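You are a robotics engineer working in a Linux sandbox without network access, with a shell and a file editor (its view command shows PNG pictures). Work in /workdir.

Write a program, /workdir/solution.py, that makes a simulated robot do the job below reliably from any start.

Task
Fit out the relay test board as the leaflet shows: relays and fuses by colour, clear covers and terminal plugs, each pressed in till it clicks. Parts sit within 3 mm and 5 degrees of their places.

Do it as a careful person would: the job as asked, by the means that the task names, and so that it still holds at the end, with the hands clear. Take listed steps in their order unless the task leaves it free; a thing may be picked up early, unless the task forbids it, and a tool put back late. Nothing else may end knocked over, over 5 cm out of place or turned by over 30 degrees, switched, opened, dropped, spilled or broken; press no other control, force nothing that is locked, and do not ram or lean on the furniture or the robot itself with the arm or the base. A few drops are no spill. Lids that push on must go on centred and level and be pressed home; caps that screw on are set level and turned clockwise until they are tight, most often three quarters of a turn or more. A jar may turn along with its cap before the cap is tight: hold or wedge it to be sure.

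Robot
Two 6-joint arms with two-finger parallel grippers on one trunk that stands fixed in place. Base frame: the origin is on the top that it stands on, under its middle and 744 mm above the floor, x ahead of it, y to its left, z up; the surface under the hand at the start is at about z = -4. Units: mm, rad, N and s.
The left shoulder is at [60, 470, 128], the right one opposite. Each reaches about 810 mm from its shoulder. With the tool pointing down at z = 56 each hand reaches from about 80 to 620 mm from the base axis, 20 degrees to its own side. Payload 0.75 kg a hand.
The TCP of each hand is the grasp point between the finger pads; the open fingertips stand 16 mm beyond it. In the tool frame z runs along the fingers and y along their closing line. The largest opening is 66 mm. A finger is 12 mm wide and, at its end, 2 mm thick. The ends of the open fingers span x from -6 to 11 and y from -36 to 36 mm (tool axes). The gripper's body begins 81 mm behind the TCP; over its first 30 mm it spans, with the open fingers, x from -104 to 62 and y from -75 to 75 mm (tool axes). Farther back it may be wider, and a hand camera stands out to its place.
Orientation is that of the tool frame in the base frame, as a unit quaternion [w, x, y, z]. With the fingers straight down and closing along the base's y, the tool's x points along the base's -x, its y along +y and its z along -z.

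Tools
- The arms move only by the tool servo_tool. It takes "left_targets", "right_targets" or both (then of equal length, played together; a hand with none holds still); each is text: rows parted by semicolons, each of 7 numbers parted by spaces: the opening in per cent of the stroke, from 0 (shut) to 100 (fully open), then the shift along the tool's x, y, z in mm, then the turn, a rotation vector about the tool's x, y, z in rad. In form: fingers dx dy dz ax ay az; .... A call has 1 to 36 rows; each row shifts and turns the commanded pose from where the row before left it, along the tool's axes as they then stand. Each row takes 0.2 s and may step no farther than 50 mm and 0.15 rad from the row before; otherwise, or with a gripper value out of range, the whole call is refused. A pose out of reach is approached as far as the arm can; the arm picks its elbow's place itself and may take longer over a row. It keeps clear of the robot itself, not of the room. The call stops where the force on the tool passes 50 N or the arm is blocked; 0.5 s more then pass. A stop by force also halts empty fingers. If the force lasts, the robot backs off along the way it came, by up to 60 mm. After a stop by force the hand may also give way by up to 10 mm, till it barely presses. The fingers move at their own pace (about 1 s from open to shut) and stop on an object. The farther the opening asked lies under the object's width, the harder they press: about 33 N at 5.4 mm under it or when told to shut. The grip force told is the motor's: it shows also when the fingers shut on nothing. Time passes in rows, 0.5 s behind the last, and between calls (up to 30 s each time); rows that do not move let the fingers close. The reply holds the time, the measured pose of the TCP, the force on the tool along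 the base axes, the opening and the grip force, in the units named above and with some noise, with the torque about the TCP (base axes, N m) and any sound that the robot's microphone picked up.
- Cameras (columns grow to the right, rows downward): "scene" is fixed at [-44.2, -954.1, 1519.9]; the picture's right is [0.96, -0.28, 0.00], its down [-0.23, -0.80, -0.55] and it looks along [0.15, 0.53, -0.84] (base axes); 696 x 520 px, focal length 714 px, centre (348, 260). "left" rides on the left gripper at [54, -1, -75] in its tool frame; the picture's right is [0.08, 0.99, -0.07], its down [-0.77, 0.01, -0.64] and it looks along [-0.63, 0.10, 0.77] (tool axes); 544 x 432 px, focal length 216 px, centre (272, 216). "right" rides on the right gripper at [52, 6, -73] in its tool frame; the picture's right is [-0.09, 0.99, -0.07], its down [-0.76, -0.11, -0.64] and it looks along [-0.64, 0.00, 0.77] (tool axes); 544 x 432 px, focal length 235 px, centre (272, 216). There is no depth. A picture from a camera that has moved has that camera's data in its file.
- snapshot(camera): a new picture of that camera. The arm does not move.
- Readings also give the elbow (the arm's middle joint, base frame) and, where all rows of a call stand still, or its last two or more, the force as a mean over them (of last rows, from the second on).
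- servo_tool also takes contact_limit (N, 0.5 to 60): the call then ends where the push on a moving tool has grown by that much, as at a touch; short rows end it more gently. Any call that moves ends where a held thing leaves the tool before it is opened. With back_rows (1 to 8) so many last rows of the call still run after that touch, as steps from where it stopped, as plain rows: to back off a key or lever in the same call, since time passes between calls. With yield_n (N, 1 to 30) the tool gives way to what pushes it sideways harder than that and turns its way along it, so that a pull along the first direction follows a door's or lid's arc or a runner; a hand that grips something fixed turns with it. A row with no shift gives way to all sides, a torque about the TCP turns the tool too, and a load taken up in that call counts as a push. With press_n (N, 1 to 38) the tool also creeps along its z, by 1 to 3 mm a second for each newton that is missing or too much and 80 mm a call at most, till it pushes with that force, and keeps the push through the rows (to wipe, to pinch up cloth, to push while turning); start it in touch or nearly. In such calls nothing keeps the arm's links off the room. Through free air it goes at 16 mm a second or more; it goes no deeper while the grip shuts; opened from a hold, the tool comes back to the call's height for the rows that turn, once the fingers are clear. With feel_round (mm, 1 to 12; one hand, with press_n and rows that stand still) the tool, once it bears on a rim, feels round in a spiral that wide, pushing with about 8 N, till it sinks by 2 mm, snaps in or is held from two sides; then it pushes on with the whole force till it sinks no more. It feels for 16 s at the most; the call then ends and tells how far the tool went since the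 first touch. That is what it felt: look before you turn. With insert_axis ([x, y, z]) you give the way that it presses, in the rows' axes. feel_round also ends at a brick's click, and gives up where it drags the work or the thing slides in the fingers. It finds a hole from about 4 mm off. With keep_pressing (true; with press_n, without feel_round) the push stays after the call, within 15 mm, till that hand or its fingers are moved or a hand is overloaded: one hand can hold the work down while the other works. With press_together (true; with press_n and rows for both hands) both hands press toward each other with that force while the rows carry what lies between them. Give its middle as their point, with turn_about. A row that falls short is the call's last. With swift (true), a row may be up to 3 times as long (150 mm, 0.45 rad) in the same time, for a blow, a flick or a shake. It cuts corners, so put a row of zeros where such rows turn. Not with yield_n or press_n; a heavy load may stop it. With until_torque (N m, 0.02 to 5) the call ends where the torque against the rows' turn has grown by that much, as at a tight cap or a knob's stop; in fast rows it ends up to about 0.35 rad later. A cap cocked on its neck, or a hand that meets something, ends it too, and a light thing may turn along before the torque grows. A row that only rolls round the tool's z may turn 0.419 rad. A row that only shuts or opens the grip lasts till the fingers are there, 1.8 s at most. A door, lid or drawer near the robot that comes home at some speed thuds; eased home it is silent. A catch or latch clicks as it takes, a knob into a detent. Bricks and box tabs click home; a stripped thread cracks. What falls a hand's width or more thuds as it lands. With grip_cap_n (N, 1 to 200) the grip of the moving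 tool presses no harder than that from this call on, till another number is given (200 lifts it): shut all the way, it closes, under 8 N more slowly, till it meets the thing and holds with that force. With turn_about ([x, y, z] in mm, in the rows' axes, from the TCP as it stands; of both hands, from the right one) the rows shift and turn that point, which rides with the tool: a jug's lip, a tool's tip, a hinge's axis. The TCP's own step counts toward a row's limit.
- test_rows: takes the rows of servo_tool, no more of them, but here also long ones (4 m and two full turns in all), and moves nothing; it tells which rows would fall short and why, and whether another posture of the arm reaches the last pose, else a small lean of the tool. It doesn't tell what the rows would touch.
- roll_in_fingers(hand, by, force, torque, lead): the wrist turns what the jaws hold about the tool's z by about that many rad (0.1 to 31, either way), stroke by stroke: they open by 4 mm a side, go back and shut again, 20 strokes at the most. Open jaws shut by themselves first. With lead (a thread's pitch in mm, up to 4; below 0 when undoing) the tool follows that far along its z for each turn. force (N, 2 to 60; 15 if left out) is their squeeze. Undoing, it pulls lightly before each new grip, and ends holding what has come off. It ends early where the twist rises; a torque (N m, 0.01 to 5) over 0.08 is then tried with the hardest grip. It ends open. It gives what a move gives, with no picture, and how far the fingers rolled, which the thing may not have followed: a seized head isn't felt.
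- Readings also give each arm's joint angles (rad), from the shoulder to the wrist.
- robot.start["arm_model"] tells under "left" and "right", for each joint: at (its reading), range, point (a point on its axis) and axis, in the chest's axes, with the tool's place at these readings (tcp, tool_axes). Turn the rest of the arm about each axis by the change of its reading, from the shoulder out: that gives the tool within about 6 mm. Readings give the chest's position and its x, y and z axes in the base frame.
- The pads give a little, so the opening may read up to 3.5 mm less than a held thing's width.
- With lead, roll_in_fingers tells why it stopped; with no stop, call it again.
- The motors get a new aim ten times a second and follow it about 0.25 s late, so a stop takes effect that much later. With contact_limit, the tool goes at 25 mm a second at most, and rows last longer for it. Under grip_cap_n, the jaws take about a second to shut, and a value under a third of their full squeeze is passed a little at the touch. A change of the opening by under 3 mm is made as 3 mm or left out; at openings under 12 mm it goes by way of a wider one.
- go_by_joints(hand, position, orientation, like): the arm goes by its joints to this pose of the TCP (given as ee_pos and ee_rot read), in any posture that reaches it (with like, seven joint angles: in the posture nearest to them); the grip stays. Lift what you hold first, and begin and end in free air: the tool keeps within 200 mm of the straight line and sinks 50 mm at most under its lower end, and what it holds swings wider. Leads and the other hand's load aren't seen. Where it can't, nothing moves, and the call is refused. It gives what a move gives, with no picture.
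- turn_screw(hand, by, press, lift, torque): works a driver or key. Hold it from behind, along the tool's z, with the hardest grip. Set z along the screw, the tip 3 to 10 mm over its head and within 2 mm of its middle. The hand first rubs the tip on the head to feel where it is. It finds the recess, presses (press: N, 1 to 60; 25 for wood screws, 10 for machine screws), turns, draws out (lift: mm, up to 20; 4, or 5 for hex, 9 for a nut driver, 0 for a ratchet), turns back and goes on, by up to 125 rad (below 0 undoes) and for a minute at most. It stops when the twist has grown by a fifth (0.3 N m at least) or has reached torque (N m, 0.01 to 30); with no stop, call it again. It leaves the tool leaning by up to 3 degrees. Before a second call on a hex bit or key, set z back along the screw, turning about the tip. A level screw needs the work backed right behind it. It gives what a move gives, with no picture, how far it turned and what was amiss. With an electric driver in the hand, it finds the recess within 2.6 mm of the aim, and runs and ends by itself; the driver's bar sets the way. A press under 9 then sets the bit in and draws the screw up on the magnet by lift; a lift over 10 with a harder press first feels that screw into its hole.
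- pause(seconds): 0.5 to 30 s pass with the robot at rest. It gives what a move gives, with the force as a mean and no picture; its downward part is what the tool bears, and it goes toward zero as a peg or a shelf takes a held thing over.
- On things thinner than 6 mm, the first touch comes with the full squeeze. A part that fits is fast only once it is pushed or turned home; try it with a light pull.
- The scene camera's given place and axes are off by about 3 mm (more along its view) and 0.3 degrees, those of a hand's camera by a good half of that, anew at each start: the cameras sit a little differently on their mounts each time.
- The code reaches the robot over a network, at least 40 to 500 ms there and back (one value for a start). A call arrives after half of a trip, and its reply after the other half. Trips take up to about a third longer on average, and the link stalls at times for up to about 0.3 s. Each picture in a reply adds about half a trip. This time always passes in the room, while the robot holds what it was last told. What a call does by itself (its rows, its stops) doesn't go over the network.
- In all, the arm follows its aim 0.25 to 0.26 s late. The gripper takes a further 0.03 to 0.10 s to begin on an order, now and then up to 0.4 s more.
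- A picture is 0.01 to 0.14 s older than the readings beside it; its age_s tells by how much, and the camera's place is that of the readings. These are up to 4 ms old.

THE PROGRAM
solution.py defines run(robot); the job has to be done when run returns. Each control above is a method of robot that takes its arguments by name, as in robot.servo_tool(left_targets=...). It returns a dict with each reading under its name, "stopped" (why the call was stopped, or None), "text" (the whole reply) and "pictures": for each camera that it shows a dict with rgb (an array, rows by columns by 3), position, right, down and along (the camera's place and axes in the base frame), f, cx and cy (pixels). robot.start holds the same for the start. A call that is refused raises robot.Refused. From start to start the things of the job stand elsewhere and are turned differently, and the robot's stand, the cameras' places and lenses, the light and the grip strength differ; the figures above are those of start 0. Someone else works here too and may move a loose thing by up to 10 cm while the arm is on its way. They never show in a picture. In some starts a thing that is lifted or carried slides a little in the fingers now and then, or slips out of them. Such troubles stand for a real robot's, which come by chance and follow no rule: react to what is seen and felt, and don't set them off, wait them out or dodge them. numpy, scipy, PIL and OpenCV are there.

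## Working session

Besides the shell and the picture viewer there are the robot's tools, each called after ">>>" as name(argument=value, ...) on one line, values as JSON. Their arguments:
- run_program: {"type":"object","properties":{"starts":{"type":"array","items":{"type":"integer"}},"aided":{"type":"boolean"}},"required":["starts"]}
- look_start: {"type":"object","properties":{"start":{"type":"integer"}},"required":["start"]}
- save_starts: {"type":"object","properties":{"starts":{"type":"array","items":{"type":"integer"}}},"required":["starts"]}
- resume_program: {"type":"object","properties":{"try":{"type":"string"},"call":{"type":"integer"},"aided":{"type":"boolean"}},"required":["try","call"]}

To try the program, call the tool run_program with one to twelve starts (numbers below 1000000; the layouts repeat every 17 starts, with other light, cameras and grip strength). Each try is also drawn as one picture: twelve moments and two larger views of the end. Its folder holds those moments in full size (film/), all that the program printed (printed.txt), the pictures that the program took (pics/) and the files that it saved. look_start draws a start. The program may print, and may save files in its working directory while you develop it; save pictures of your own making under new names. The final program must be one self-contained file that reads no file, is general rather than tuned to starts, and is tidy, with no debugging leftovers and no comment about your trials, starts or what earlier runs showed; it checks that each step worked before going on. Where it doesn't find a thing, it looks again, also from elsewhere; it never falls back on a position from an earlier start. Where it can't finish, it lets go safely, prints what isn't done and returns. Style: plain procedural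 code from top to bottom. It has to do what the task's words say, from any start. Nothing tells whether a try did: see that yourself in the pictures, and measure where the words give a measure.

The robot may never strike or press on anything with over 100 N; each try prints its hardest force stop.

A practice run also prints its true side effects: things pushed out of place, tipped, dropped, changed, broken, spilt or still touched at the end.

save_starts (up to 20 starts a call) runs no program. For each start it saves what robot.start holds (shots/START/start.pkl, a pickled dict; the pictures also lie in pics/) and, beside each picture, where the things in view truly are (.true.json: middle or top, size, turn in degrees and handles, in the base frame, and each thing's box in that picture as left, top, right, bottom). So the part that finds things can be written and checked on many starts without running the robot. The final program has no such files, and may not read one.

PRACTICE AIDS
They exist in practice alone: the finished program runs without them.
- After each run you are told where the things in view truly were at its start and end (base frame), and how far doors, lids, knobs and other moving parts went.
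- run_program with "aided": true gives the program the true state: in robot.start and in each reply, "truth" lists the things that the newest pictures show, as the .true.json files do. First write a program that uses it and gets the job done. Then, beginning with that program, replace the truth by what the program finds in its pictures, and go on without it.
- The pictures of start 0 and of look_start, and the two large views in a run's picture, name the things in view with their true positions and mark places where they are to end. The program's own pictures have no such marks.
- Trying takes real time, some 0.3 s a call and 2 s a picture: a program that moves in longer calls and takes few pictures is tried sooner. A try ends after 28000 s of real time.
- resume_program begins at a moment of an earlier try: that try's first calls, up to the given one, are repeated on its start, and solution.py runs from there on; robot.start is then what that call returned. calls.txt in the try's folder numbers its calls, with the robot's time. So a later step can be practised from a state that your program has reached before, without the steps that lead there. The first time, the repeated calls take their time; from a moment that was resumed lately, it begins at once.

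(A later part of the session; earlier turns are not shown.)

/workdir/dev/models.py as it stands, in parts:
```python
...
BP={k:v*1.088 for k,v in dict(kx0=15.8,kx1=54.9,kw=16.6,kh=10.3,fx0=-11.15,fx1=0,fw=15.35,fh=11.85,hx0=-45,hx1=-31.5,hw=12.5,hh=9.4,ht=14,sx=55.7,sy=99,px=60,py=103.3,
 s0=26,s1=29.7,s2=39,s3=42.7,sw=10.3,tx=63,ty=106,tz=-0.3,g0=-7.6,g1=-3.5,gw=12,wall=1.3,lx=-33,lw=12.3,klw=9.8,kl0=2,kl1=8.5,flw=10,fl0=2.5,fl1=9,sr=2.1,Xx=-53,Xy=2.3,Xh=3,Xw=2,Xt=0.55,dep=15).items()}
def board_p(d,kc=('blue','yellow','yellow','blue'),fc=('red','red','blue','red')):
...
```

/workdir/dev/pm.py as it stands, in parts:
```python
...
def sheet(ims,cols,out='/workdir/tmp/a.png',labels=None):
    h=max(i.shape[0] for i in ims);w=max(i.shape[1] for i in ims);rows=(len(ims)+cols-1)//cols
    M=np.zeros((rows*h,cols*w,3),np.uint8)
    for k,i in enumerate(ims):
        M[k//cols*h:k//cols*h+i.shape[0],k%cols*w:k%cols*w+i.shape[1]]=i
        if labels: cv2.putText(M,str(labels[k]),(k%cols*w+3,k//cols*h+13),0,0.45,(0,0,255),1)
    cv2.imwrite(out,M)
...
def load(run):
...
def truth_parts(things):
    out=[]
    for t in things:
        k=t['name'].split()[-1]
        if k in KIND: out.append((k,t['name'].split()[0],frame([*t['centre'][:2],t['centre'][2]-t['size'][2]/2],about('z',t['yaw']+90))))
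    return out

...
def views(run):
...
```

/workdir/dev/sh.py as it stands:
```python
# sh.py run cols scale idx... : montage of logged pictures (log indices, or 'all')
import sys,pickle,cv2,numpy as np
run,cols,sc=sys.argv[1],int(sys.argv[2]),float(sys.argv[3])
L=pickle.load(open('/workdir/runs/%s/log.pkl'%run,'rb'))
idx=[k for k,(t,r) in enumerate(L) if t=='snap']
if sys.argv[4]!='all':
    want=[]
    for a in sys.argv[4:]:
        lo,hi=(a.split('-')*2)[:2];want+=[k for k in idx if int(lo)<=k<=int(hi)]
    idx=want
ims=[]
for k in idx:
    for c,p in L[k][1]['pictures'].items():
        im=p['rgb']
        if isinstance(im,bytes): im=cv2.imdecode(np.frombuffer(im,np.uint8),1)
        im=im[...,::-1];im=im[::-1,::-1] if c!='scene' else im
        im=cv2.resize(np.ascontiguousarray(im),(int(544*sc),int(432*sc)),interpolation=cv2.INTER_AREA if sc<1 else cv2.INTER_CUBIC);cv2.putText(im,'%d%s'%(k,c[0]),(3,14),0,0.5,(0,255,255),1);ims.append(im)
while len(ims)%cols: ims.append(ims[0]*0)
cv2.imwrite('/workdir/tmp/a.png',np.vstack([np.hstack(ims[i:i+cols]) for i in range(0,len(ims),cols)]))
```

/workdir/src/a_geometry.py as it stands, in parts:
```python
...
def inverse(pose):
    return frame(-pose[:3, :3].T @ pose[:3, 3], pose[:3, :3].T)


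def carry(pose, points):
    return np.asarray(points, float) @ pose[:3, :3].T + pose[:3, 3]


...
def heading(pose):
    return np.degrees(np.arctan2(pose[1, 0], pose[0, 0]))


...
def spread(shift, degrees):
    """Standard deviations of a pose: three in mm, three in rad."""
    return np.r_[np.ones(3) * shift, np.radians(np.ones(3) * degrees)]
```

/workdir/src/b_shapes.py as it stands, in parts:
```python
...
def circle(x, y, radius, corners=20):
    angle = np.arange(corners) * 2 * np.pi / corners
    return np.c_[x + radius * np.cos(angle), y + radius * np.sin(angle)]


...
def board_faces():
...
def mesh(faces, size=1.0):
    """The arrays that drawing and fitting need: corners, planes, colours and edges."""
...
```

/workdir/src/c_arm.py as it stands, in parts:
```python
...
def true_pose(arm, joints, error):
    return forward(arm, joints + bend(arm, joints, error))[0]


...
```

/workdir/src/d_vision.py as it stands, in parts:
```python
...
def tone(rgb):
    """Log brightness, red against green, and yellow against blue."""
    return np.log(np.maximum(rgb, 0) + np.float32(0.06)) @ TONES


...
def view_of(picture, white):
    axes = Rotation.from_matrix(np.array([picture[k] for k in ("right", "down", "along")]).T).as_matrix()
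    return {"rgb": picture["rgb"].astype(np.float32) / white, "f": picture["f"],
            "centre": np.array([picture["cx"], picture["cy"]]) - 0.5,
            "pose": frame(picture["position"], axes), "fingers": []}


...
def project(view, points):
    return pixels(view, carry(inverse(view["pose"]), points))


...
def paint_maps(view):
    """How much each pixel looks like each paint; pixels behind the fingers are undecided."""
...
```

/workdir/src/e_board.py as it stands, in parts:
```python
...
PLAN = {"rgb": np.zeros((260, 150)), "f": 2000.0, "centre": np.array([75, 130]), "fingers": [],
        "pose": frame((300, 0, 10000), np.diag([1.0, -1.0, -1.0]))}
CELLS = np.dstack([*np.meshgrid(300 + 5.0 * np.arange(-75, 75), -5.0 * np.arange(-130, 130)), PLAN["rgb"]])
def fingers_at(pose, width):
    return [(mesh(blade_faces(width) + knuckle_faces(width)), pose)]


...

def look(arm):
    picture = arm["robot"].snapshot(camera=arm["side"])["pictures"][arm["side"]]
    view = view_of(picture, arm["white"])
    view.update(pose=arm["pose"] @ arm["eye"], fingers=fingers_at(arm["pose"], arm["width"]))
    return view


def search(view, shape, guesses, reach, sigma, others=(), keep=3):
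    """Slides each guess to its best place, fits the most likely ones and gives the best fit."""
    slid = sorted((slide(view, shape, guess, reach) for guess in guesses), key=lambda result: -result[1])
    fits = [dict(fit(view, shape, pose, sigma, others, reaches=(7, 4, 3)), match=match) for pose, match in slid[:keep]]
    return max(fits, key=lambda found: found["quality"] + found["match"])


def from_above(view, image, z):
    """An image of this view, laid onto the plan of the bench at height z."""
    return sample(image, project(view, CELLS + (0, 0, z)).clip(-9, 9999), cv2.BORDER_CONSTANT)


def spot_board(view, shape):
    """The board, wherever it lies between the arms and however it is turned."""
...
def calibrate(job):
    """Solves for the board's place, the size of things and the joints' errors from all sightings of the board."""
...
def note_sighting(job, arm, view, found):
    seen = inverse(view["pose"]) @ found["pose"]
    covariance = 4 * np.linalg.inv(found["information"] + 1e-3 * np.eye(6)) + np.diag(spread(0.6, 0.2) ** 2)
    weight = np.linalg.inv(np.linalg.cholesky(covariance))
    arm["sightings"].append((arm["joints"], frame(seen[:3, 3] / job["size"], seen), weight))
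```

>>> run_program(starts=[0,2,3,5,7,8,11,12,13,14,15,16], aided=true)

```text
start 0: the program ran to its end; ended at 172 s after 67 calls; force stops 0; side effects: none; picture: runs/012_start0/film.png
truly, at the start (base frame, mm): blue relay middle [222.0, 337.0, 19.0], turned -119.0 degrees; yellow relay middle [256.0, 386.0, 19.0], turned -21.0 degrees; yellow relay middle [245.0, 262.0, 19.0], turned 159.0 degrees; blue relay middle [248.0, 209.0, 19.0], turned -64.0 degrees; relay cover middle [323.0, 383.0, 18.0], turned -159.0 degrees; relay cover middle [324.0, 318.0, 18.0], turned 21.0 degrees; relay cover middle [351.0, 267.0, 18.0], turned 15.0 degrees; relay cover middle [351.0, 213.0, 18.0], turned -172.0 degrees; red fuse middle [331.0, -296.0, 16.0], turned -108.0 degrees; red fuse middle [316.0, -344.0, 16.0], turned -108.0 degrees; blue fuse middle [347.0, -248.0, 16.0], turned -108.0 degrees; red fuse middle [287.0, -399.0, 15.0], turned 70.0 degrees; terminal plug middle [246.0, -269.0, 12.0], turned -108.0 degrees; terminal plug middle [230.0, -317.0, 12.0], turned -108.0 degrees; terminal plug middle [215.0, -365.0, 12.0], turned -108.0 degrees; fuse tray middle [281.0, -306.0, 4.0], turned -108.0 degrees
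truly, at the end (base frame, mm): blue relay middle [222.0, 337.0, 19.0], turned -119.0 degrees; yellow relay middle [256.0, 386.0, 19.0], turned -21.0 degrees; yellow relay middle [245.0, 262.0, 19.0], turned 159.0 degrees; blue relay middle [248.0, 209.0, 19.0], turned -64.0 degrees; relay cover middle [323.0, 383.0, 18.0], turned -159.0 degrees; relay cover middle [324.0, 318.0, 18.0], turned 21.0 degrees; relay cover middle [351.0, 267.0, 18.0], turned 15.0 degrees; relay cover middle [351.0, 213.0, 18.0], turned -172.0 degrees; red fuse middle [331.0, -296.0, 16.0], turned -108.0 degrees; red fuse middle [316.0, -344.0, 16.0], turned -108.0 degrees; blue fuse middle [347.0, -248.0, 16.0], turned -108.0 degrees; red fuse middle [287.0, -399.0, 15.0], turned 70.0 degrees; terminal plug middle [262.0, -220.0, 12.0], turned -108.0 degrees; terminal plug middle [246.0, -269.0, 12.0], turned -108.0 degrees; terminal plug middle [230.0, -317.0, 12.0], turned -108.0 degrees; terminal plug middle [215.0, -365.0, 12.0], turned -108.0 degrees

start 2: the program ran to its end; ended at 141 s after 67 calls; force stops 0; side effects: none; picture: runs/012_start2/film.png
truly, at the start (base frame, mm): blue relay middle [329.0, 369.0, 19.0], turned 166.0 degrees; yellow relay middle [320.0, 314.0, 19.0], turned 35.0 degrees; yellow relay middle [284.0, 256.0, 19.0], turned 10.0 degrees; blue relay middle [272.0, 209.0, 19.0], turned 156.0 degrees; relay cover middle [410.0, 368.0, 19.0], turned 100.0 degrees; relay cover middle [369.0, 312.0, 19.0], turned -81.0 degrees; relay cover middle [375.0, 253.0, 19.0], turned 98.0 degrees; relay cover middle [366.0, 185.0, 19.0], turned -60.0 degrees; red fuse middle [189.0, -188.0, 16.0], turned -73.0 degrees; red fuse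 middle [203.0, -236.0, 16.0], turned -73.0 degrees; blue fuse middle [174.0, -140.0, 16.0], turned -73.0 degrees; red fuse middle [218.0, -283.0, 16.0], turned -73.0 degrees; terminal plug middle [89.0, -167.0, 13.0], turned -73.0 degrees; terminal plug middle [104.0, -214.0, 13.0], turned -73.0 degrees; terminal plug middle [140.0, -263.0, 12.0], turned -82.0 degrees; terminal plug middle [154.0, -302.0, 12.0], turned -66.0 degrees
truly, at the end (base frame, mm): blue relay middle [329.0, 369.0, 19.0], turned 166.0 degrees; yellow relay middle [320.0, 314.0, 19.0], turned 35.0 degrees; yellow relay middle [284.0, 256.0, 19.0], turned 10.0 degrees; blue relay middle [272.0, 209.0, 19.0], turned 156.0 degrees; relay cover middle [410.0, 368.0, 19.0], turned 100.0 degrees; relay cover middle [369.0, 312.0, 19.0], turned -81.0 degrees; relay cover middle [375.0, 253.0, 19.0], turned 98.0 degrees; relay cover middle [366.0, 185.0, 19.0], turned -60.0 degrees; red fuse middle [189.0, -188.0, 16.0], turned -73.0 degrees; red fuse middle [203.0, -236.0, 16.0], turned -73.0 degrees; blue fuse middle [174.0, -140.0, 16.0], turned -73.0 degrees; red fuse middle [218.0, -283.0, 16.0], turned -73.0 degrees; terminal plug middle [89.0, -167.0, 13.0], turned -73.0 degrees; terminal plug middle [104.0, -214.0, 13.0], turned -73.0 degrees; terminal plug middle [140.0, -263.0, 12.0], turned -82.0 degrees; terminal plug middle [154.0, -302.0, 12.0], turned -66.0 degrees

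start 3: the program ran to its end; ended at 140 s after 67 calls; force stops 0; side effects: none; picture: runs/012_start3/film.png
truly, at the start (base frame, mm): blue relay middle [261.0, 277.0, 16.0], turned -89.0 degrees; yellow relay middle [303.0, 437.0, 16.0], turned -113.0 degrees; yellow relay middle [287.0, 382.0, 16.0], turned 64.0 degrees; blue relay middle [297.0, 326.0, 16.0], turned -111.0 degrees; relay cover middle [411.0, 407.0, 16.0], turned 19.0 degrees; relay cover middle [381.0, 359.0, 16.0], turned -14.0 degrees; relay cover middle [371.0, 305.0, 16.0], turned 102.0 degrees; relay cover middle [372.0, 246.0, 16.0], turned -12.0 degrees; red fuse middle [180.0, -229.0, 12.0], turned 38.0 degrees; red fuse middle [163.0, -275.0, 13.0], turned -126.0 degrees; blue fuse middle [222.0, -195.0, 13.0], turned -126.0 degrees; red fuse middle [134.0, -315.0, 13.0], turned -126.0 degrees; terminal plug middle [151.0, -142.0, 10.0], turned -126.0 degrees; terminal plug middle [121.0, -183.0, 10.0], turned -126.0 degrees; terminal plug middle [92.0, -223.0, 10.0], turned -126.0 degrees; terminal plug middle [62.0, -263.0, 10.0], turned -126.0 degrees
truly, at the end (base frame, mm): blue relay middle [261.0, 277.0, 16.0], turned -89.0 degrees; yellow relay middle [303.0, 437.0, 16.0], turned -113.0 degrees; yellow relay middle [287.0, 382.0, 16.0], turned 64.0 degrees; blue relay middle [297.0, 326.0, 16.0], turned -111.0 degrees; relay cover middle [411.0, 407.0, 16.0], turned 19.0 degrees; relay cover middle [381.0, 359.0, 16.0], turned -14.0 degrees; relay cover middle [371.0, 305.0, 16.0], turned 102.0 degrees; relay cover middle [372.0, 246.0, 16.0], turned -12.0 degrees; red fuse middle [180.0, -229.0, 12.0], turned 38.0 degrees; red fuse middle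 [163.0, -275.0, 13.0], turned -126.0 degrees; blue fuse middle [222.0, -195.0, 13.0], turned -126.0 degrees; red fuse middle [134.0, -315.0, 13.0], turned -126.0 degrees; terminal plug middle [151.0, -142.0, 10.0], turned -126.0 degrees; terminal plug middle [121.0, -183.0, 10.0], turned -126.0 degrees; terminal plug middle [92.0, -223.0, 10.0], turned -126.0 degrees; terminal plug middle [62.0, -263.0, 10.0], turned -126.0 degrees

start 5: the program ran to its end; ended at 162 s after 67 calls; force stops 0; side effects: none; picture: runs/012_start5/film.png
truly, at the start (base frame, mm): blue relay middle [217.0, -205.0, 14.0], turned 72.0 degrees; yellow relay middle [213.0, -263.0, 14.0], turned -38.0 degrees; yellow relay middle [204.0, -372.0, 14.0], turned -108.0 degrees; blue relay middle [197.0, -316.0, 14.0], turned -31.0 degrees; relay cover middle [304.0, -218.0, 14.0], turned -127.0 degrees; relay cover middle [309.0, -271.0, 14.0], turned 75.0 degrees; relay cover middle [295.0, -324.0, 14.0], turned 120.0 degrees; relay cover middle [275.0, -387.0, 14.0], turned 86.0 degrees; red fuse middle [376.0, 318.0, 12.0], turned -95.0 degrees; red fuse middle [372.0, 264.0, 12.0], turned -95.0 degrees; blue fuse middle [381.0, 373.0, 12.0], turned -95.0 degrees; red fuse middle [367.0, 209.0, 12.0], turned -95.0 degrees; terminal plug middle [284.0, 381.0, 8.0], turned -95.0 degrees; terminal plug middle [280.0, 326.0, 8.0], turned -95.0 degrees; terminal plug middle [275.0, 272.0, 8.0], turned -95.0 degrees; terminal plug middle [270.0, 218.0, 8.0], turned -95.0 degrees
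truly, at the end (base frame, mm): blue relay middle [217.0, -205.0, 14.0], turned 72.0 degrees; yellow relay middle [213.0, -263.0, 14.0], turned -38.0 degrees; yellow relay middle [204.0, -372.0, 14.0], turned -108.0 degrees; blue relay middle [197.0, -316.0, 14.0], turned -31.0 degrees; relay cover middle [304.0, -218.0, 14.0], turned -127.0 degrees; relay cover middle [309.0, -271.0, 14.0], turned 75.0 degrees; relay cover middle [295.0, -324.0, 14.0], turned 120.0 degrees; relay cover middle [275.0, -387.0, 14.0], turned 86.0 degrees; red fuse middle [376.0, 318.0, 12.0], turned -95.0 degrees; red fuse middle [372.0, 264.0, 12.0], turned -95.0 degrees; blue fuse middle [381.0, 373.0, 12.0], turned -95.0 degrees; terminal plug middle [284.0, 381.0, 8.0], turned -95.0 degrees; terminal plug middle [280.0, 326.0, 8.0], turned -95.0 degrees; terminal plug middle [275.0, 272.0, 8.0], turned -95.0 degrees; relay tray middle [248.0, -294.0, -5.0], turned -95.0 degrees; fuse tray middle [326.0, 295.0, -1.0], turned -95.0 degrees

start 7: the program ran to its end; ended at 153 s after 67 calls; force stops 0; side effects: none; picture: runs/012_start7/film.png
truly, at the start (base frame, mm): blue relay middle [334.0, -428.0, 18.0], turned 16.0 degrees; yellow relay middle [321.0, -376.0, 18.0], turned 27.0 degrees; yellow relay middle [344.0, -252.0, 18.0], turned -42.0 degrees; blue relay middle [346.0, -309.0, 18.0], turned -26.0 degrees; relay cover middle [218.0, -419.0, 18.0], turned 4.0 degrees; relay cover middle [220.0, -351.0, 18.0], turned -100.0 degrees; relay cover middle [237.0, -307.0, 18.0], turned 82.0 degrees; relay cover middle [224.0, -248.0, 18.0], turned 180.0 degrees; red fuse middle [248.0, 212.0, 15.0], turned 92.0 degrees; red fuse middle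 [246.0, 265.0, 15.0], turned 92.0 degrees; blue fuse middle [250.0, 159.0, 15.0], turned 92.0 degrees; red fuse middle [245.0, 318.0, 15.0], turned 92.0 degrees; terminal plug middle [345.0, 162.0, 11.0], turned 92.0 degrees; terminal plug middle [343.0, 215.0, 11.0], turned 92.0 degrees; terminal plug middle [341.0, 268.0, 11.0], turned 92.0 degrees; terminal plug middle [339.0, 321.0, 11.0], turned 92.0 degrees
truly, at the end (base frame, mm): blue relay middle [334.0, -428.0, 18.0], turned 16.0 degrees; yellow relay middle [321.0, -376.0, 18.0], turned 27.0 degrees; yellow relay middle [344.0, -252.0, 18.0], turned -42.0 degrees; blue relay middle [346.0, -309.0, 18.0], turned -26.0 degrees; relay cover middle [218.0, -419.0, 18.0], turned 4.0 degrees; relay cover middle [220.0, -351.0, 18.0], turned -100.0 degrees; relay cover middle [237.0, -307.0, 18.0], turned 82.0 degrees; relay cover middle [224.0, -248.0, 18.0], turned 180.0 degrees; red fuse middle [248.0, 212.0, 15.0], turned 92.0 degrees; red fuse middle [246.0, 265.0, 15.0], turned 92.0 degrees; blue fuse middle [250.0, 159.0, 15.0], turned 92.0 degrees; red fuse middle [245.0, 318.0, 15.0], turned 92.0 degrees; terminal plug middle [345.0, 162.0, 11.0], turned 92.0 degrees; terminal plug middle [343.0, 215.0, 11.0], turned 92.0 degrees; terminal plug middle [341.0, 268.0, 11.0], turned 92.0 degrees; terminal plug middle [339.0, 321.0, 11.0], turned 92.0 degrees

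start 8: the program ran to its end; ended at 149 s after 67 calls; force stops 0; side effects: none; picture: runs/012_start8/film.png
truly, at the start (base frame, mm): blue relay middle [231.0, 224.0, 16.0], turned -146.0 degrees; yellow relay middle [226.0, 292.0, 16.0], turned 111.0 degrees; yellow relay middle [248.0, 144.0, 16.0], turned 39.0 degrees; blue relay middle [202.0, 337.0, 16.0], turned -137.0 degrees; relay cover middle [328.0, 350.0, 16.0], turned 103.0 degrees; relay cover middle [326.0, 289.0, 16.0], turned -155.0 degrees; relay cover middle [333.0, 231.0, 16.0], turned -160.0 degrees; relay cover middle [340.0, 173.0, 16.0], turned 3.0 degrees; red fuse middle [343.0, -315.0, 13.0], turned -100.0 degrees; red fuse middle [333.0, -372.0, 13.0], turned -100.0 degrees; blue fuse middle [353.0, -259.0, 13.0], turned -100.0 degrees; red fuse middle [323.0, -428.0, 13.0], turned -100.0 degrees; terminal plug middle [253.0, -242.0, 9.0], turned -100.0 degrees; terminal plug middle [243.0, -298.0, 9.0], turned -100.0 degrees; terminal plug middle [233.0, -354.0, 9.0], turned -100.0 degrees; terminal plug middle [223.0, -410.0, 9.0], turned -100.0 degrees
truly, at the end (base frame, mm): blue relay middle [231.0, 224.0, 16.0], turned -146.0 degrees; yellow relay middle [226.0, 292.0, 16.0], turned 111.0 degrees; yellow relay middle [248.0, 144.0, 16.0], turned 39.0 degrees; blue relay middle [202.0, 337.0, 16.0], turned -137.0 degrees; relay cover middle [328.0, 350.0, 16.0], turned 103.0 degrees; relay cover middle [326.0, 289.0, 16.0], turned -155.0 degrees; relay cover middle [333.0, 231.0, 16.0], turned -160.0 degrees; relay cover middle [340.0, 173.0, 16.0], turned 3.0 degrees; red fuse middle [343.0, -315.0, 13.0], turned -100.0 degrees; red fuse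 middle [333.0, -372.0, 13.0], turned -100.0 degrees; blue fuse middle [353.0, -259.0, 13.0], turned -100.0 degrees; red fuse middle [323.0, -428.0, 13.0], turned -100.0 degrees; terminal plug middle [253.0, -242.0, 9.0], turned -100.0 degrees; terminal plug middle [243.0, -298.0, 9.0], turned -100.0 degrees; terminal plug middle [233.0, -354.0, 9.0], turned -100.0 degrees; terminal plug middle [223.0, -410.0, 9.0], turned -100.0 degrees

start 11: the program ran to its end; ended at 158 s after 67 calls; force stops 0; side effects: none; picture: runs/012_start11/film.png
truly, at the start (base frame, mm): blue relay middle [198.0, 241.0, 22.0], turned -26.0 degrees; yellow relay middle [176.0, 308.0, 22.0], turned -173.0 degrees; yellow relay middle [192.0, 136.0, 22.0], turned 77.0 degrees; blue relay middle [201.0, 180.0, 22.0], turned 71.0 degrees; relay cover middle [279.0, 314.0, 22.0], turned 11.0 degrees; relay cover middle [285.0, 256.0, 22.0], turned 5.0 degrees; relay cover middle [292.0, 198.0, 22.0], turned 14.0 degrees; relay cover middle [298.0, 139.0, 22.0], turned -100.0 degrees; red fuse middle [374.0, -317.0, 19.0], turned -83.0 degrees; red fuse middle [368.0, -387.0, 18.0], turned 112.0 degrees; blue fuse middle [367.0, -259.0, 19.0], turned -83.0 degrees; red fuse middle [388.0, -433.0, 19.0], turned -83.0 degrees; terminal plug middle [264.0, -272.0, 15.0], turned -83.0 degrees; terminal plug middle [271.0, -330.0, 15.0], turned -83.0 degrees; terminal plug middle [278.0, -387.0, 15.0], turned -83.0 degrees; terminal plug middle [285.0, -445.0, 15.0], turned -83.0 degrees
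truly, at the end (base frame, mm): blue relay middle [198.0, 241.0, 22.0], turned -26.0 degrees; yellow relay middle [176.0, 308.0, 22.0], turned -173.0 degrees; yellow relay middle [192.0, 136.0, 22.0], turned 77.0 degrees; blue relay middle [201.0, 180.0, 22.0], turned 71.0 degrees; relay cover middle [279.0, 314.0, 22.0], turned 11.0 degrees; relay cover middle [285.0, 256.0, 22.0], turned 5.0 degrees; relay cover middle [292.0, 198.0, 22.0], turned 14.0 degrees; relay cover middle [298.0, 139.0, 22.0], turned -100.0 degrees; red fuse middle [374.0, -317.0, 19.0], turned -83.0 degrees; red fuse middle [368.0, -387.0, 18.0], turned 112.0 degrees; blue fuse middle [367.0, -259.0, 19.0], turned -83.0 degrees; red fuse middle [388.0, -433.0, 19.0], turned -83.0 degrees; terminal plug middle [264.0, -272.0, 15.0], turned -83.0 degrees; terminal plug middle [271.0, -330.0, 15.0], turned -83.0 degrees; terminal plug middle [278.0, -387.0, 15.0], turned -83.0 degrees; terminal plug middle [285.0, -445.0, 15.0], turned -83.0 degrees

start 12: the program ran to its end; ended at 141 s after 67 calls; force stops 0; side effects: none; picture: runs/012_start12/film.png
truly, at the start (base frame, mm): blue relay middle [232.0, 386.0, 19.0], turned 149.0 degrees; yellow relay middle [262.0, 329.0, 19.0], turned -96.0 degrees; yellow relay middle [272.0, 216.0, 19.0], turned 14.0 degrees; blue relay middle [238.0, 270.0, 19.0], turned 79.0 degrees; relay cover middle [340.0, 387.0, 19.0], turned 65.0 degrees; relay cover middle [360.0, 333.0, 19.0], turned 97.0 degrees; relay cover middle [353.0, 281.0, 19.0], turned 4.0 degrees; relay cover middle [374.0, 221.0, 19.0], turned -96.0 degrees; red fuse middle [231.0, -182.0, 16.0], turned -41.0 degrees; red fuse middle [269.0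, -215.0, 16.0], turned -41.0 degrees; blue fuse middle [193.0, -149.0, 16.0], turned -41.0 degrees; red fuse middle [308.0, -249.0, 16.0], turned -41.0 degrees; terminal plug middle [134.0, -217.0, 13.0], turned -41.0 degrees; terminal plug middle [172.0, -250.0, 13.0], turned -41.0 degrees; terminal plug middle [210.0, -283.0, 13.0], turned -41.0 degrees; terminal plug middle [249.0, -317.0, 13.0], turned -41.0 degrees
truly, at the end (base frame, mm): blue relay middle [232.0, 386.0, 19.0], turned 149.0 degrees; yellow relay middle [262.0, 329.0, 19.0], turned -96.0 degrees; yellow relay middle [272.0, 216.0, 19.0], turned 14.0 degrees; blue relay middle [238.0, 270.0, 19.0], turned 79.0 degrees; relay cover middle [340.0, 387.0, 19.0], turned 65.0 degrees; relay cover middle [360.0, 333.0, 19.0], turned 97.0 degrees; relay cover middle [353.0, 281.0, 19.0], turned 4.0 degrees; relay cover middle [374.0, 221.0, 19.0], turned -96.0 degrees; red fuse middle [231.0, -182.0, 16.0], turned -41.0 degrees; red fuse middle [269.0, -215.0, 16.0], turned -41.0 degrees; blue fuse middle [193.0, -149.0, 16.0], turned -41.0 degrees; terminal plug middle [134.0, -217.0, 13.0], turned -41.0 degrees; terminal plug middle [172.0, -250.0, 13.0], turned -41.0 degrees; terminal plug middle [210.0, -283.0, 13.0], turned -41.0 degrees; terminal plug middle [249.0, -317.0, 13.0], turned -41.0 degrees; relay tray middle [301.0, 302.0, 1.0], turned -83.0 degrees

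start 13: the program ran to its end; ended at 156 s after 67 calls; force stops 0; side effects: none; picture: runs/012_start13/film.png
truly, at the start (base frame, mm): blue relay middle [105.0, 316.0, 19.0], turned 163.0 degrees; yellow relay middle [97.0, 252.0, 19.0], turned -44.0 degrees; yellow relay middle [106.0, 200.0, 19.0], turned -83.0 degrees; blue relay middle [134.0, 145.0, 19.0], turned 10.0 degrees; relay cover middle [194.0, 346.0, 19.0], turned -8.0 degrees; relay cover middle [211.0, 290.0, 19.0], turned 26.0 degrees; relay cover middle [214.0, 233.0, 19.0], turned 135.0 degrees; relay cover middle [229.0, 180.0, 19.0], turned -173.0 degrees; red fuse middle [356.0, -270.0, 16.0], turned -81.0 degrees; red fuse middle [364.0, -320.0, 16.0], turned 99.0 degrees; blue fuse middle [349.0, -220.0, 16.0], turned -81.0 degrees; red fuse middle [372.0, -370.0, 16.0], turned -81.0 degrees; terminal plug middle [261.0, -234.0, 13.0], turned -81.0 degrees; terminal plug middle [268.0, -284.0, 13.0], turned -81.0 degrees; terminal plug middle [276.0, -333.0, 13.0], turned -81.0 degrees; terminal plug middle [283.0, -383.0, 13.0], turned -81.0 degrees
truly, at the end (base frame, mm): blue relay middle [105.0, 316.0, 19.0], turned 163.0 degrees; yellow relay middle [97.0, 252.0, 19.0], turned -44.0 degrees; yellow relay middle [106.0, 200.0, 19.0], turned -83.0 degrees; blue relay middle [134.0, 145.0, 19.0], turned 10.0 degrees; relay cover middle [194.0, 346.0, 19.0], turned -8.0 degrees; relay cover middle [211.0, 290.0, 19.0], turned 26.0 degrees; relay cover middle [214.0, 233.0, 19.0], turned 135.0 degrees; relay cover middle [229.0, 180.0, 19.0], turned -173.0 degrees; red fuse middle [356.0, -270.0, 16.0], turned -81.0 degrees; red fuse middle [364.0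, -320.0, 16.0], turned 99.0 degrees; blue fuse middle [349.0, -220.0, 16.0], turned -81.0 degrees; red fuse middle [372.0, -370.0, 16.0], turned -81.0 degrees; terminal plug middle [261.0, -234.0, 13.0], turned -81.0 degrees; terminal plug middle [268.0, -284.0, 13.0], turned -81.0 degrees; terminal plug middle [276.0, -333.0, 13.0], turned -81.0 degrees; terminal plug middle [283.0, -383.0, 13.0], turned -81.0 degrees

start 14: the program ran to its end; ended at 151 s after 67 calls; force stops 0; side effects: none; picture: runs/012_start14/film.png
truly, at the start (base frame, mm): blue relay middle [90.0, 258.0, 20.0], turned -118.0 degrees; yellow relay middle [136.0, 208.0, 20.0], turned -10.0 degrees; yellow relay middle [165.0, 151.0, 20.0], turned -113.0 degrees; blue relay middle [189.0, 85.0, 20.0], turned -153.0 degrees; relay cover middle [185.0, 242.0, 20.0], turned 88.0 degrees; relay cover middle [225.0, 190.0, 20.0], turned 0.0 degrees; relay cover middle [274.0, 135.0, 20.0], turned -155.0 degrees; red fuse middle [359.0, -322.0, 17.0], turned -72.0 degrees; red fuse middle [376.0, -373.0, 17.0], turned -72.0 degrees; blue fuse middle [342.0, -270.0, 17.0], turned -72.0 degrees; red fuse middle [393.0, -425.0, 17.0], turned -72.0 degrees; terminal plug middle [250.0, -300.0, 13.0], turned -72.0 degrees; terminal plug middle [267.0, -352.0, 13.0], turned -72.0 degrees; terminal plug middle [284.0, -404.0, 13.0], turned -72.0 degrees; terminal plug middle [319.0, -450.0, 13.0], turned -65.0 degrees; fuse tray middle [322.0, -363.0, 4.0], turned -72.0 degrees
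truly, at the end (base frame, mm): blue relay middle [90.0, 258.0, 20.0], turned -118.0 degrees; yellow relay middle [136.0, 208.0, 20.0], turned -10.0 degrees; yellow relay middle [165.0, 151.0, 20.0], turned -113.0 degrees; blue relay middle [189.0, 85.0, 20.0], turned -153.0 degrees; relay cover middle [168.0, 298.0, 20.0], turned -72.0 degrees; relay cover middle [185.0, 242.0, 20.0], turned 88.0 degrees; relay cover middle [225.0, 190.0, 20.0], turned 0.0 degrees; relay cover middle [274.0, 135.0, 20.0], turned -155.0 degrees; red fuse middle [359.0, -322.0, 17.0], turned -72.0 degrees; red fuse middle [376.0, -373.0, 17.0], turned -72.0 degrees; blue fuse middle [342.0, -270.0, 17.0], turned -72.0 degrees; red fuse middle [393.0, -425.0, 17.0], turned -72.0 degrees; terminal plug middle [250.0, -300.0, 13.0], turned -72.0 degrees; terminal plug middle [267.0, -352.0, 13.0], turned -72.0 degrees; terminal plug middle [284.0, -404.0, 13.0], turned -72.0 degrees; terminal plug middle [319.0, -450.0, 13.0], turned -65.0 degrees

start 15: the program ran to its end; ended at 145 s after 67 calls; force stops 0; side effects: none; picture: runs/012_start15/film.png
truly, at the start (base frame, mm): blue relay middle [424.0, -382.0, 17.0], turned -105.0 degrees; yellow relay middle [426.0, -328.0, 17.0], turned -70.0 degrees; yellow relay middle [424.0, -268.0, 17.0], turned 114.0 degrees; blue relay middle [432.0, -446.0, 17.0], turned 117.0 degrees; relay cover middle [335.0, -441.0, 17.0], turned -79.0 degrees; relay cover middle [345.0, -392.0, 17.0], turned 86.0 degrees; relay cover middle [356.0, -338.0, 17.0], turned -78.0 degrees; relay cover middle [347.0, -274.0, 17.0], turned -83.0 degrees; red fuse middle [195.0, 235.0, 15.0], turned 94.0 degrees; red fuse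 middle [192.0, 289.0, 15.0], turned 94.0 degrees; blue fuse middle [198.0, 180.0, 15.0], turned 94.0 degrees; red fuse middle [188.0, 344.0, 15.0], turned 94.0 degrees; terminal plug middle [295.0, 186.0, 11.0], turned 94.0 degrees; terminal plug middle [272.0, 239.0, 11.0], turned 106.0 degrees; terminal plug middle [288.0, 295.0, 11.0], turned 94.0 degrees; terminal plug middle [285.0, 350.0, 11.0], turned 94.0 degrees
truly, at the end (base frame, mm): blue relay middle [424.0, -382.0, 17.0], turned -105.0 degrees; yellow relay middle [426.0, -328.0, 17.0], turned -70.0 degrees; yellow relay middle [424.0, -268.0, 17.0], turned 114.0 degrees; blue relay middle [432.0, -446.0, 17.0], turned 117.0 degrees; relay cover middle [335.0, -441.0, 17.0], turned -79.0 degrees; relay cover middle [345.0, -392.0, 17.0], turned 86.0 degrees; relay cover middle [356.0, -338.0, 17.0], turned -78.0 degrees; relay cover middle [347.0, -274.0, 17.0], turned -83.0 degrees; red fuse middle [195.0, 235.0, 15.0], turned 94.0 degrees; red fuse middle [192.0, 289.0, 15.0], turned 94.0 degrees; blue fuse middle [198.0, 180.0, 15.0], turned 94.0 degrees; red fuse middle [188.0, 344.0, 15.0], turned 94.0 degrees; terminal plug middle [295.0, 186.0, 11.0], turned 94.0 degrees; terminal plug middle [272.0, 239.0, 11.0], turned 106.0 degrees; terminal plug middle [288.0, 295.0, 11.0], turned 94.0 degrees; terminal plug middle [285.0, 350.0, 11.0], turned 94.0 degrees

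start 16: the program ran to its end; ended at 140 s after 67 calls; force stops 0; side effects: none; picture: runs/012_start16/film.png
truly, at the start (base frame, mm): blue relay middle [167.0, 163.0, 20.0], turned 151.0 degrees; yellow relay middle [170.0, 220.0, 20.0], turned 27.0 degrees; yellow relay middle [154.0, 286.0, 20.0], turned 32.0 degrees; blue relay middle [152.0, 342.0, 20.0], turned 86.0 degrees; relay cover middle [224.0, 359.0, 20.0], turned -19.0 degrees; relay cover middle [232.0, 301.0, 20.0], turned -101.0 degrees; relay cover middle [245.0, 249.0, 20.0], turned -113.0 degrees; relay cover middle [275.0, 193.0, 20.0], turned 105.0 degrees; red fuse middle [343.0, -218.0, 18.0], turned -79.0 degrees; red fuse middle [353.0, -270.0, 18.0], turned -79.0 degrees; blue fuse middle [333.0, -166.0, 18.0], turned -79.0 degrees; red fuse middle [355.0, -339.0, 17.0], turned 113.0 degrees; terminal plug middle [240.0, -183.0, 14.0], turned -79.0 degrees; terminal plug middle [250.0, -235.0, 14.0], turned -79.0 degrees; terminal plug middle [260.0, -287.0, 14.0], turned -79.0 degrees; terminal plug middle [270.0, -339.0, 14.0], turned -79.0 degrees
truly, at the end (base frame, mm): blue relay middle [167.0, 163.0, 20.0], turned 151.0 degrees; yellow relay middle [170.0, 220.0, 20.0], turned 27.0 degrees; yellow relay middle [154.0, 286.0, 20.0], turned 32.0 degrees; blue relay middle [152.0, 342.0, 20.0], turned 86.0 degrees; relay cover middle [224.0, 359.0, 20.0], turned -19.0 degrees; relay cover middle [232.0, 301.0, 20.0], turned -101.0 degrees; relay cover middle [245.0, 249.0, 20.0], turned -113.0 degrees; relay cover middle [275.0, 193.0, 20.0], turned 105.0 degrees; red fuse middle [343.0, -218.0, 18.0], turned -79.0 degrees; red fuse middle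 [353.0, -270.0, 18.0], turned -79.0 degrees; blue fuse middle [333.0, -166.0, 18.0], turned -79.0 degrees; red fuse middle [355.0, -339.0, 17.0], turned 113.0 degrees; terminal plug middle [240.0, -183.0, 14.0], turned -79.0 degrees; terminal plug middle [250.0, -235.0, 14.0], turned -79.0 degrees; terminal plug middle [260.0, -287.0, 14.0], turned -79.0 degrees; terminal plug middle [270.0, -339.0, 14.0], turned -79.0 degrees
```

```bash
cd /workdir
cat >> dev/pm.py <<'E'
def surveyed(n):
    """calibrated job and views of run 012 (cached calibration)"""
    job,V=views('012_start%d'%n);c='/workdir/tmp/cal%d.pkl'%n;g=globals();d=g['debug'];g['debug']=lambda *a:0
    W={s:[v for v in V.values() if v['side']==s] for s in('scene','left','right')}
    if not os.path.exists(c):
        Q=[]
        for s,arm in job['arms'].items():
            for i in (3,2,6,7,8,9):
                v=W[s][i];v['pose']=true_pose(arm,v['joints'],arm['error'])@arm['eye'];v['fingers']=fingers_at(v['pose']@inverse(arm['eye']),66)
                f=spot_board(v,mesh(board_faces(),job['size'])) if i<6 else search(v,mesh(board_p(BP),job['size']),[job['board']],20,spread(8,3));Q.append(f['quality']);v.pop('maps')
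                if f['quality']>0.4: job.setdefault('board',f['pose']);note_sighting(job,arm,v,f);calibrate(job)
        print(n,np.array(Q),job['board'][:3,3],heading(job['board']),job['size'])
        pickle.dump((job['board'],job['size'],[a['error'] for a in job['arms'].values()]),open(c,'wb'))
    job['board'],job['size'],E=pickle.load(open(c,'rb'));g['debug']=d
    for (s,arm),e in zip(job['arms'].items(),E):
        arm['error']=e
        for v in W[s]: v['tool']=true_pose(arm,v['joints'],e);v['pose']=v['tool']@arm['eye'];v['fingers']=fingers_at(v['tool'],66)
    T={tuple(t['centre']):t for v in V.values() for t in v['truth']}
    return job,W,list(T.values())
RUNS=[0,2,3,5,7,8,11,12,13,14,15,16]
E
cat > tmp/a.py <<'E'
exec(open('/workdir/dev/pm.py').read())
def survey_heights(job,views):
    local=carry(inverse(job['board']),CELLS)/job['size']
    around=(np.abs(np.abs(local[...,0])-95)<12)&(np.abs(local[...,1])<110)
    levels=np.arange(0,260,10);free=np.zeros((len(levels),*around.shape),bool);seen=np.zeros(around.shape)
    for camera in views:
        hues=[tone(cv2.blur(v['rgb'],(3,3)))[...,1:] for v in camera]
        for v in camera: paint_maps(v)
        clear=[from_above(v,cv2.erode(np.uint8(~v['hidden']),np.ones((7,7))),0)>0 for v in camera]
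        bench=np.median(np.vstack([from_above(v,h,0)[around&c] for v,h,c in zip(camera,hues,clear)]),0)
        for v,h,c in zip(camera,hues,clear):
            along=h@bench/(bench@bench)
            bare=(along>0.5)&(np.linalg.norm(h-along[...,None]*bench,axis=2)<0.4*np.linalg.norm(bench)*along)
            bare=cv2.erode(np.uint8(bare&~v['hidden']),np.ones((3,3)));seen+=c
            for i,z in enumerate(levels): free[i]|=from_above(v,bare,z)>0
    return np.where(seen>0,10*np.cumprod(~free,0).sum(0),0)
ims=[]
for n in RUNS:
    job,W,T=surveyed(n);t=time.time()
    H=survey_heights(job,[W['scene'],W['left'][:6],W['right'][:6]])
    im=cv2.applyColorMap(np.uint8(H.clip(0,255)),cv2.COLORMAP_JET)
    M=np.array([np.where(from_above(v,np.uint8(~v['hidden']),0)[...,None]>0,from_above(v,v['rgb'],0),np.nan) for v in W['left'][:6]+W['right'][:6]])
    M=np.uint8(np.nan_to_num(np.nanmedian(M,0)).clip(0,1)*255)[...,::-1]
    for k,c,P in truth_parts(T): cv2.circle(im,tuple(project(PLAN,P[:3,3]).astype(int)),2,(255,255,255),-1)
    ims.append(cv2.resize(np.hstack([M,im]),None,fx=1.5,fy=1.5))
sheet(ims,4,labels=RUNS)
E
python -W ignore tmp/a.py
```

```text
0 [0.55 0.56 0.   0.   0.   0.   0.   0.   0.   0.   0.   0.  ] [194.58 374.67 329.39] 61.648877651501024 0.03393335078362291
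2 [0.49 0.18 0.16 0.   0.   0.07 0.56 0.07 0.   0.   0.   0.  ] [314.22 242.4  -31.08] 29.864155619726052 1.3264135038159637
3 [0.57 0.39 0.   0.   0.   0.05 0.46 0.11 0.   0.   0.   0.  ] [367.04 151.02  77.34] -3.3135130636789967 0.6864064508932005
5 [0.57 0.56 0.   0.   0.   0.   0.   0.   0.   0.   0.   0.  ] [193.86 373.6  288.65] 49.21082366947568 0.0048815711249741425
7 [0.51 0.31 0.12 0.   0.   0.07 0.57 0.06 0.06 0.05 0.07 0.07] [373.65 335.08  16.52] 64.57981986415687 1.0577186617268832
8 [0.42 0.59 0.   0.   0.   0.   0.   0.   0.   0.   0.   0.  ] [191.98 375.09 310.11] 76.43830922130837 0.02216467088674345
11 [0.47 0.61 0.   0.   0.   0.   0.   0.   0.   0.   0.   0.  ] [200.34 364.52 323.39] 91.31827577059687 0.05112711121740605
12 [0.58 0.48 0.   0.   0.   0.   0.   0.   0.   0.   0.   0.  ] [184.43 374.48 323.7 ] 70.43572930378092 0.003294004903754451
13 [0.36 0.54 0.06 0.05 0.01 0.05 0.38 0.53 0.05 0.08 0.07 0.06] [285.22  19.21  28.4 ] 49.616447592512124 1.0756725937804736
14 [0.57 0.54 0.   0.   0.   0.   0.   0.   0.   0.   0.   0.  ] [178.77 384.58 328.56] 65.87790733715669 0.005553889620341406
15 [0.54 0.5  0.   0.   0.   0.   0.   0.   0.   0.   0.   0.  ] [176.83 378.28 325.81] 86.94357722797275 -0.0007265881829717629
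16 [0.59 0.26 0.1  0.   0.   0.05 0.51 0.11 0.06 0.   0.   0.03] [311.29 196.46 -49.4 ] 41.83506339300339 1.412417640666776
```

View /workdir/tmp/a.png

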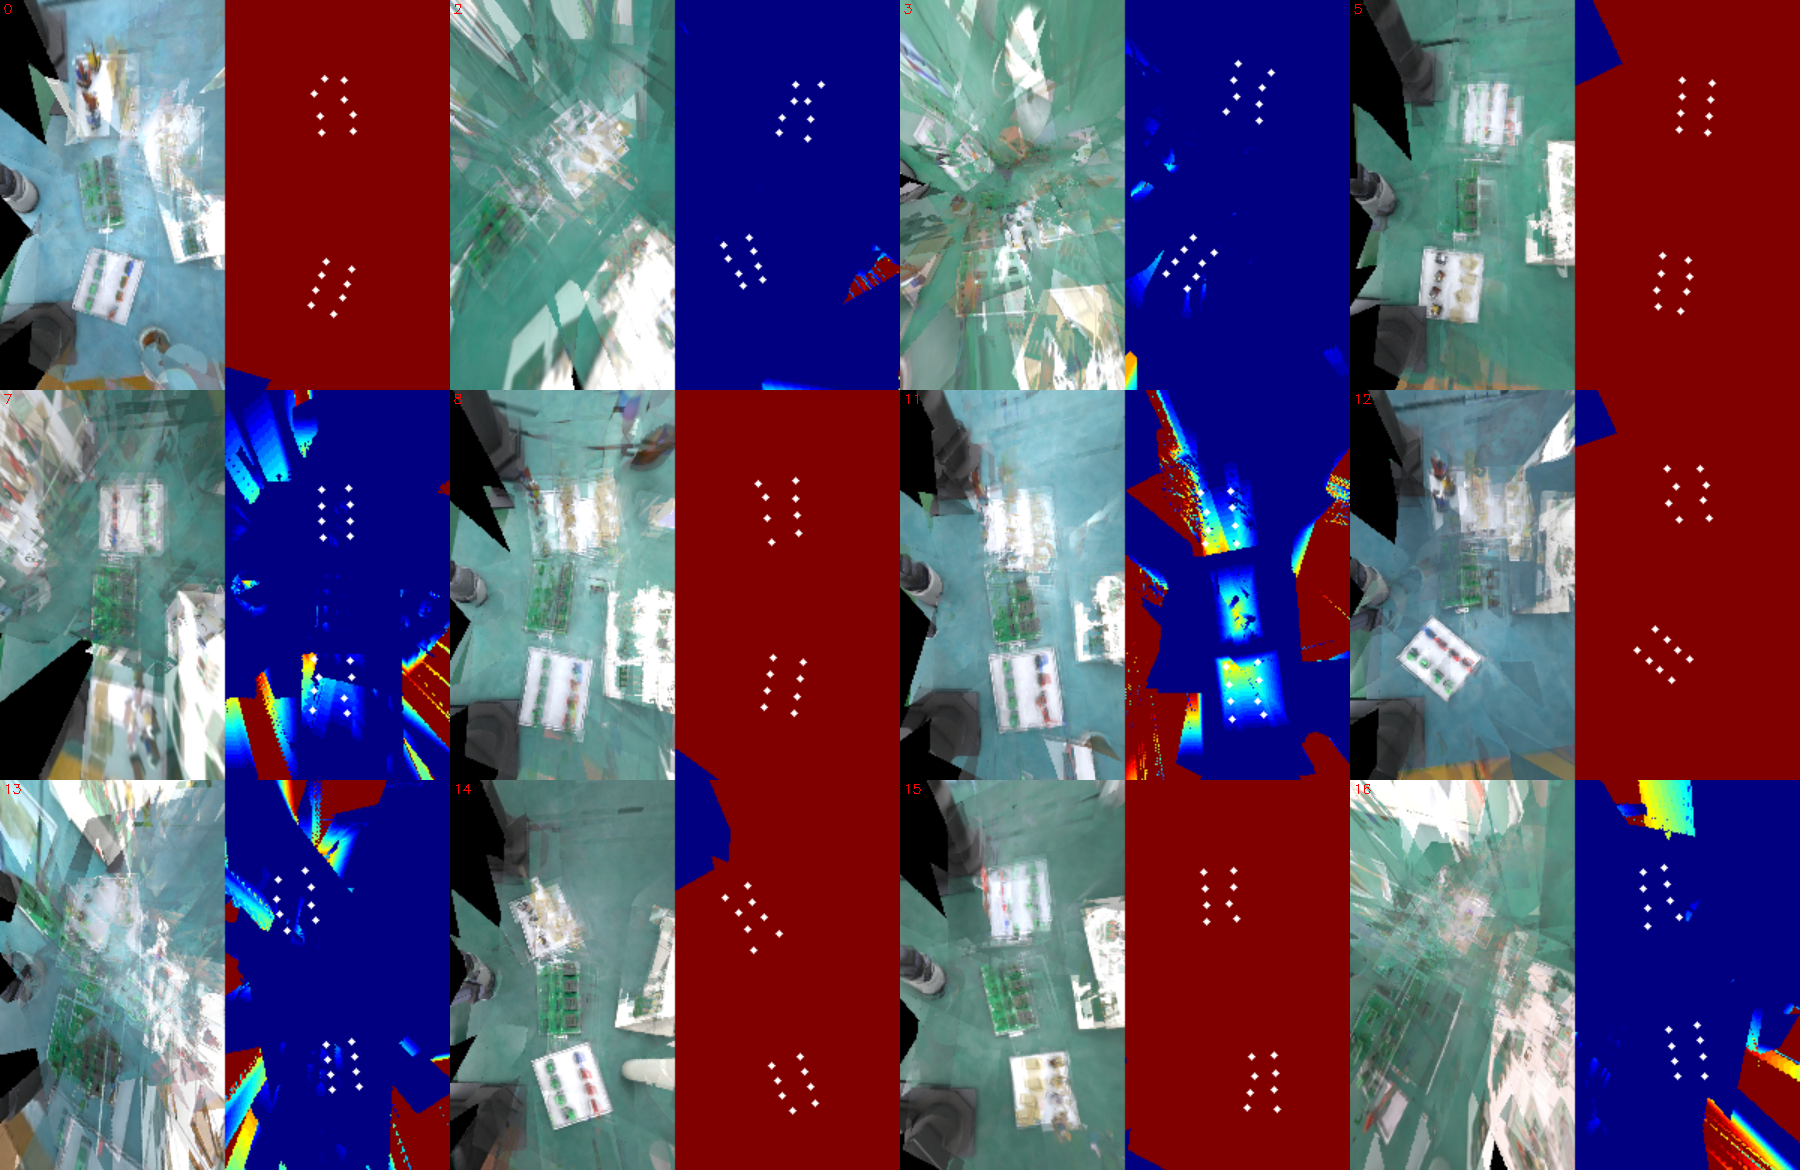

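```bash
cd /workdir && rm tmp/cal*.pkl && python - <<'E'
s=open('src/e_board.py').read()
s=s.replace('''def look(arm):
    picture = arm["robot"].snapshot(camera=arm["side"])["pictures"][arm["side"]]
    view = view_of(picture, arm["white"])
    view.update(pose=arm["pose"] @ arm["eye"], fingers=fingers_at(arm["pose"], arm["width"]))
    return view
''','''def located(arm, view):
    """The view, placed by what is known of the arm's errors."""
    tool = true_pose(arm, view["joints"], arm["error"])
    return dict(view, pose=tool @ arm["eye"], fingers=fingers_at(tool, view["width"]))


def look(arm):
    picture = arm["robot"].snapshot(camera=arm["side"])["pictures"][arm["side"]]
    return located(arm, dict(view_of(picture, arm["white"]), joints=arm["joints"], width=arm["width"]))
''').replace('''arm["sightings"].append((arm["joints"],''','''arm["sightings"].append((view["joints"],''')
open('src/e_board.py','w').write(s)
E
python -W ignore tmp/a.py
```

```text
0 [0.55 0.57 0.61 0.64 0.63 0.64 0.53 0.52 0.53 0.6  0.63 0.61] [264.15 -10.64  14.25] 5.972093395339215 0.9263182986269557
2 [0.49 0.45 0.47 0.57 0.53 0.55 0.56 0.53 0.59 0.64 0.41 0.65] [253.64  19.85  13.23] -9.046770323091385 0.9165736773741445
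3 [0.57 0.6  0.61 0.66 0.67 0.64 0.46 0.43 0.5  0.6  0.56 0.57] [280.47  59.59  13.62] -12.188937670271923 0.9125259448251549
5 [0.57 0.56 0.55 0.62 0.58 0.62 0.54 0.53 0.58 0.58 0.39 0.6 ] [271.3   -3.19   8.49] -0.16469712608730977 1.0012411652504232
7 [0.51 0.54 0.55 0.6  0.35 0.6  0.57 0.51 0.57 0.63 0.59 0.63] [251.25 -37.02  11.72] 0.718859656892185 0.9766101155653986
8 [0.42 0.59 0.13 0.1  0.08 0.1  0.56 0.55 0.55 0.6  0.6  0.63] [241.61 -12.99  13.05] -2.178312169857762 1.0353046421783376
11 [0.47 0.62 0.1  0.09 0.12 0.11 0.53 0.52 0.53 0.57 0.6  0.63] [250.78 -63.52  20.32] 10.946339217498734 1.0494830006982006
12 [0.58 0.48 0.54 0.61 0.58 0.6  0.51 0.5  0.58 0.61 0.58 0.61] [283.89  44.89  15.29] 7.78779128566412 0.9273514473429549
13 [0.36 0.54 0.61 0.68 0.64 0.61 0.56 0.53 0.51 0.62 0.58 0.59] [211.37 -33.19  15.71] 11.212584211755125 0.9252281843361871
14 [0.57 0.54 0.61 0.61 0.65 0.61 0.42 0.56 0.29 0.61 0.6  0.61] [274.35 -76.7   18.23] 2.3830119848193627 0.9995619767143088
15 [0.54 0.51 0.55 0.61 0.62 0.6  0.48 0.45 0.47 0.57 0.53 0.56] [270.23 -56.07  13.41] 14.193072328669237 1.0004490957633316
16 [0.59 0.34 0.6  0.62 0.66 0.64 0.63 0.6  0.62 0.65 0.65 0.64] [234.74   6.09  16.04] 13.15046245776788 0.9706377587869803
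```

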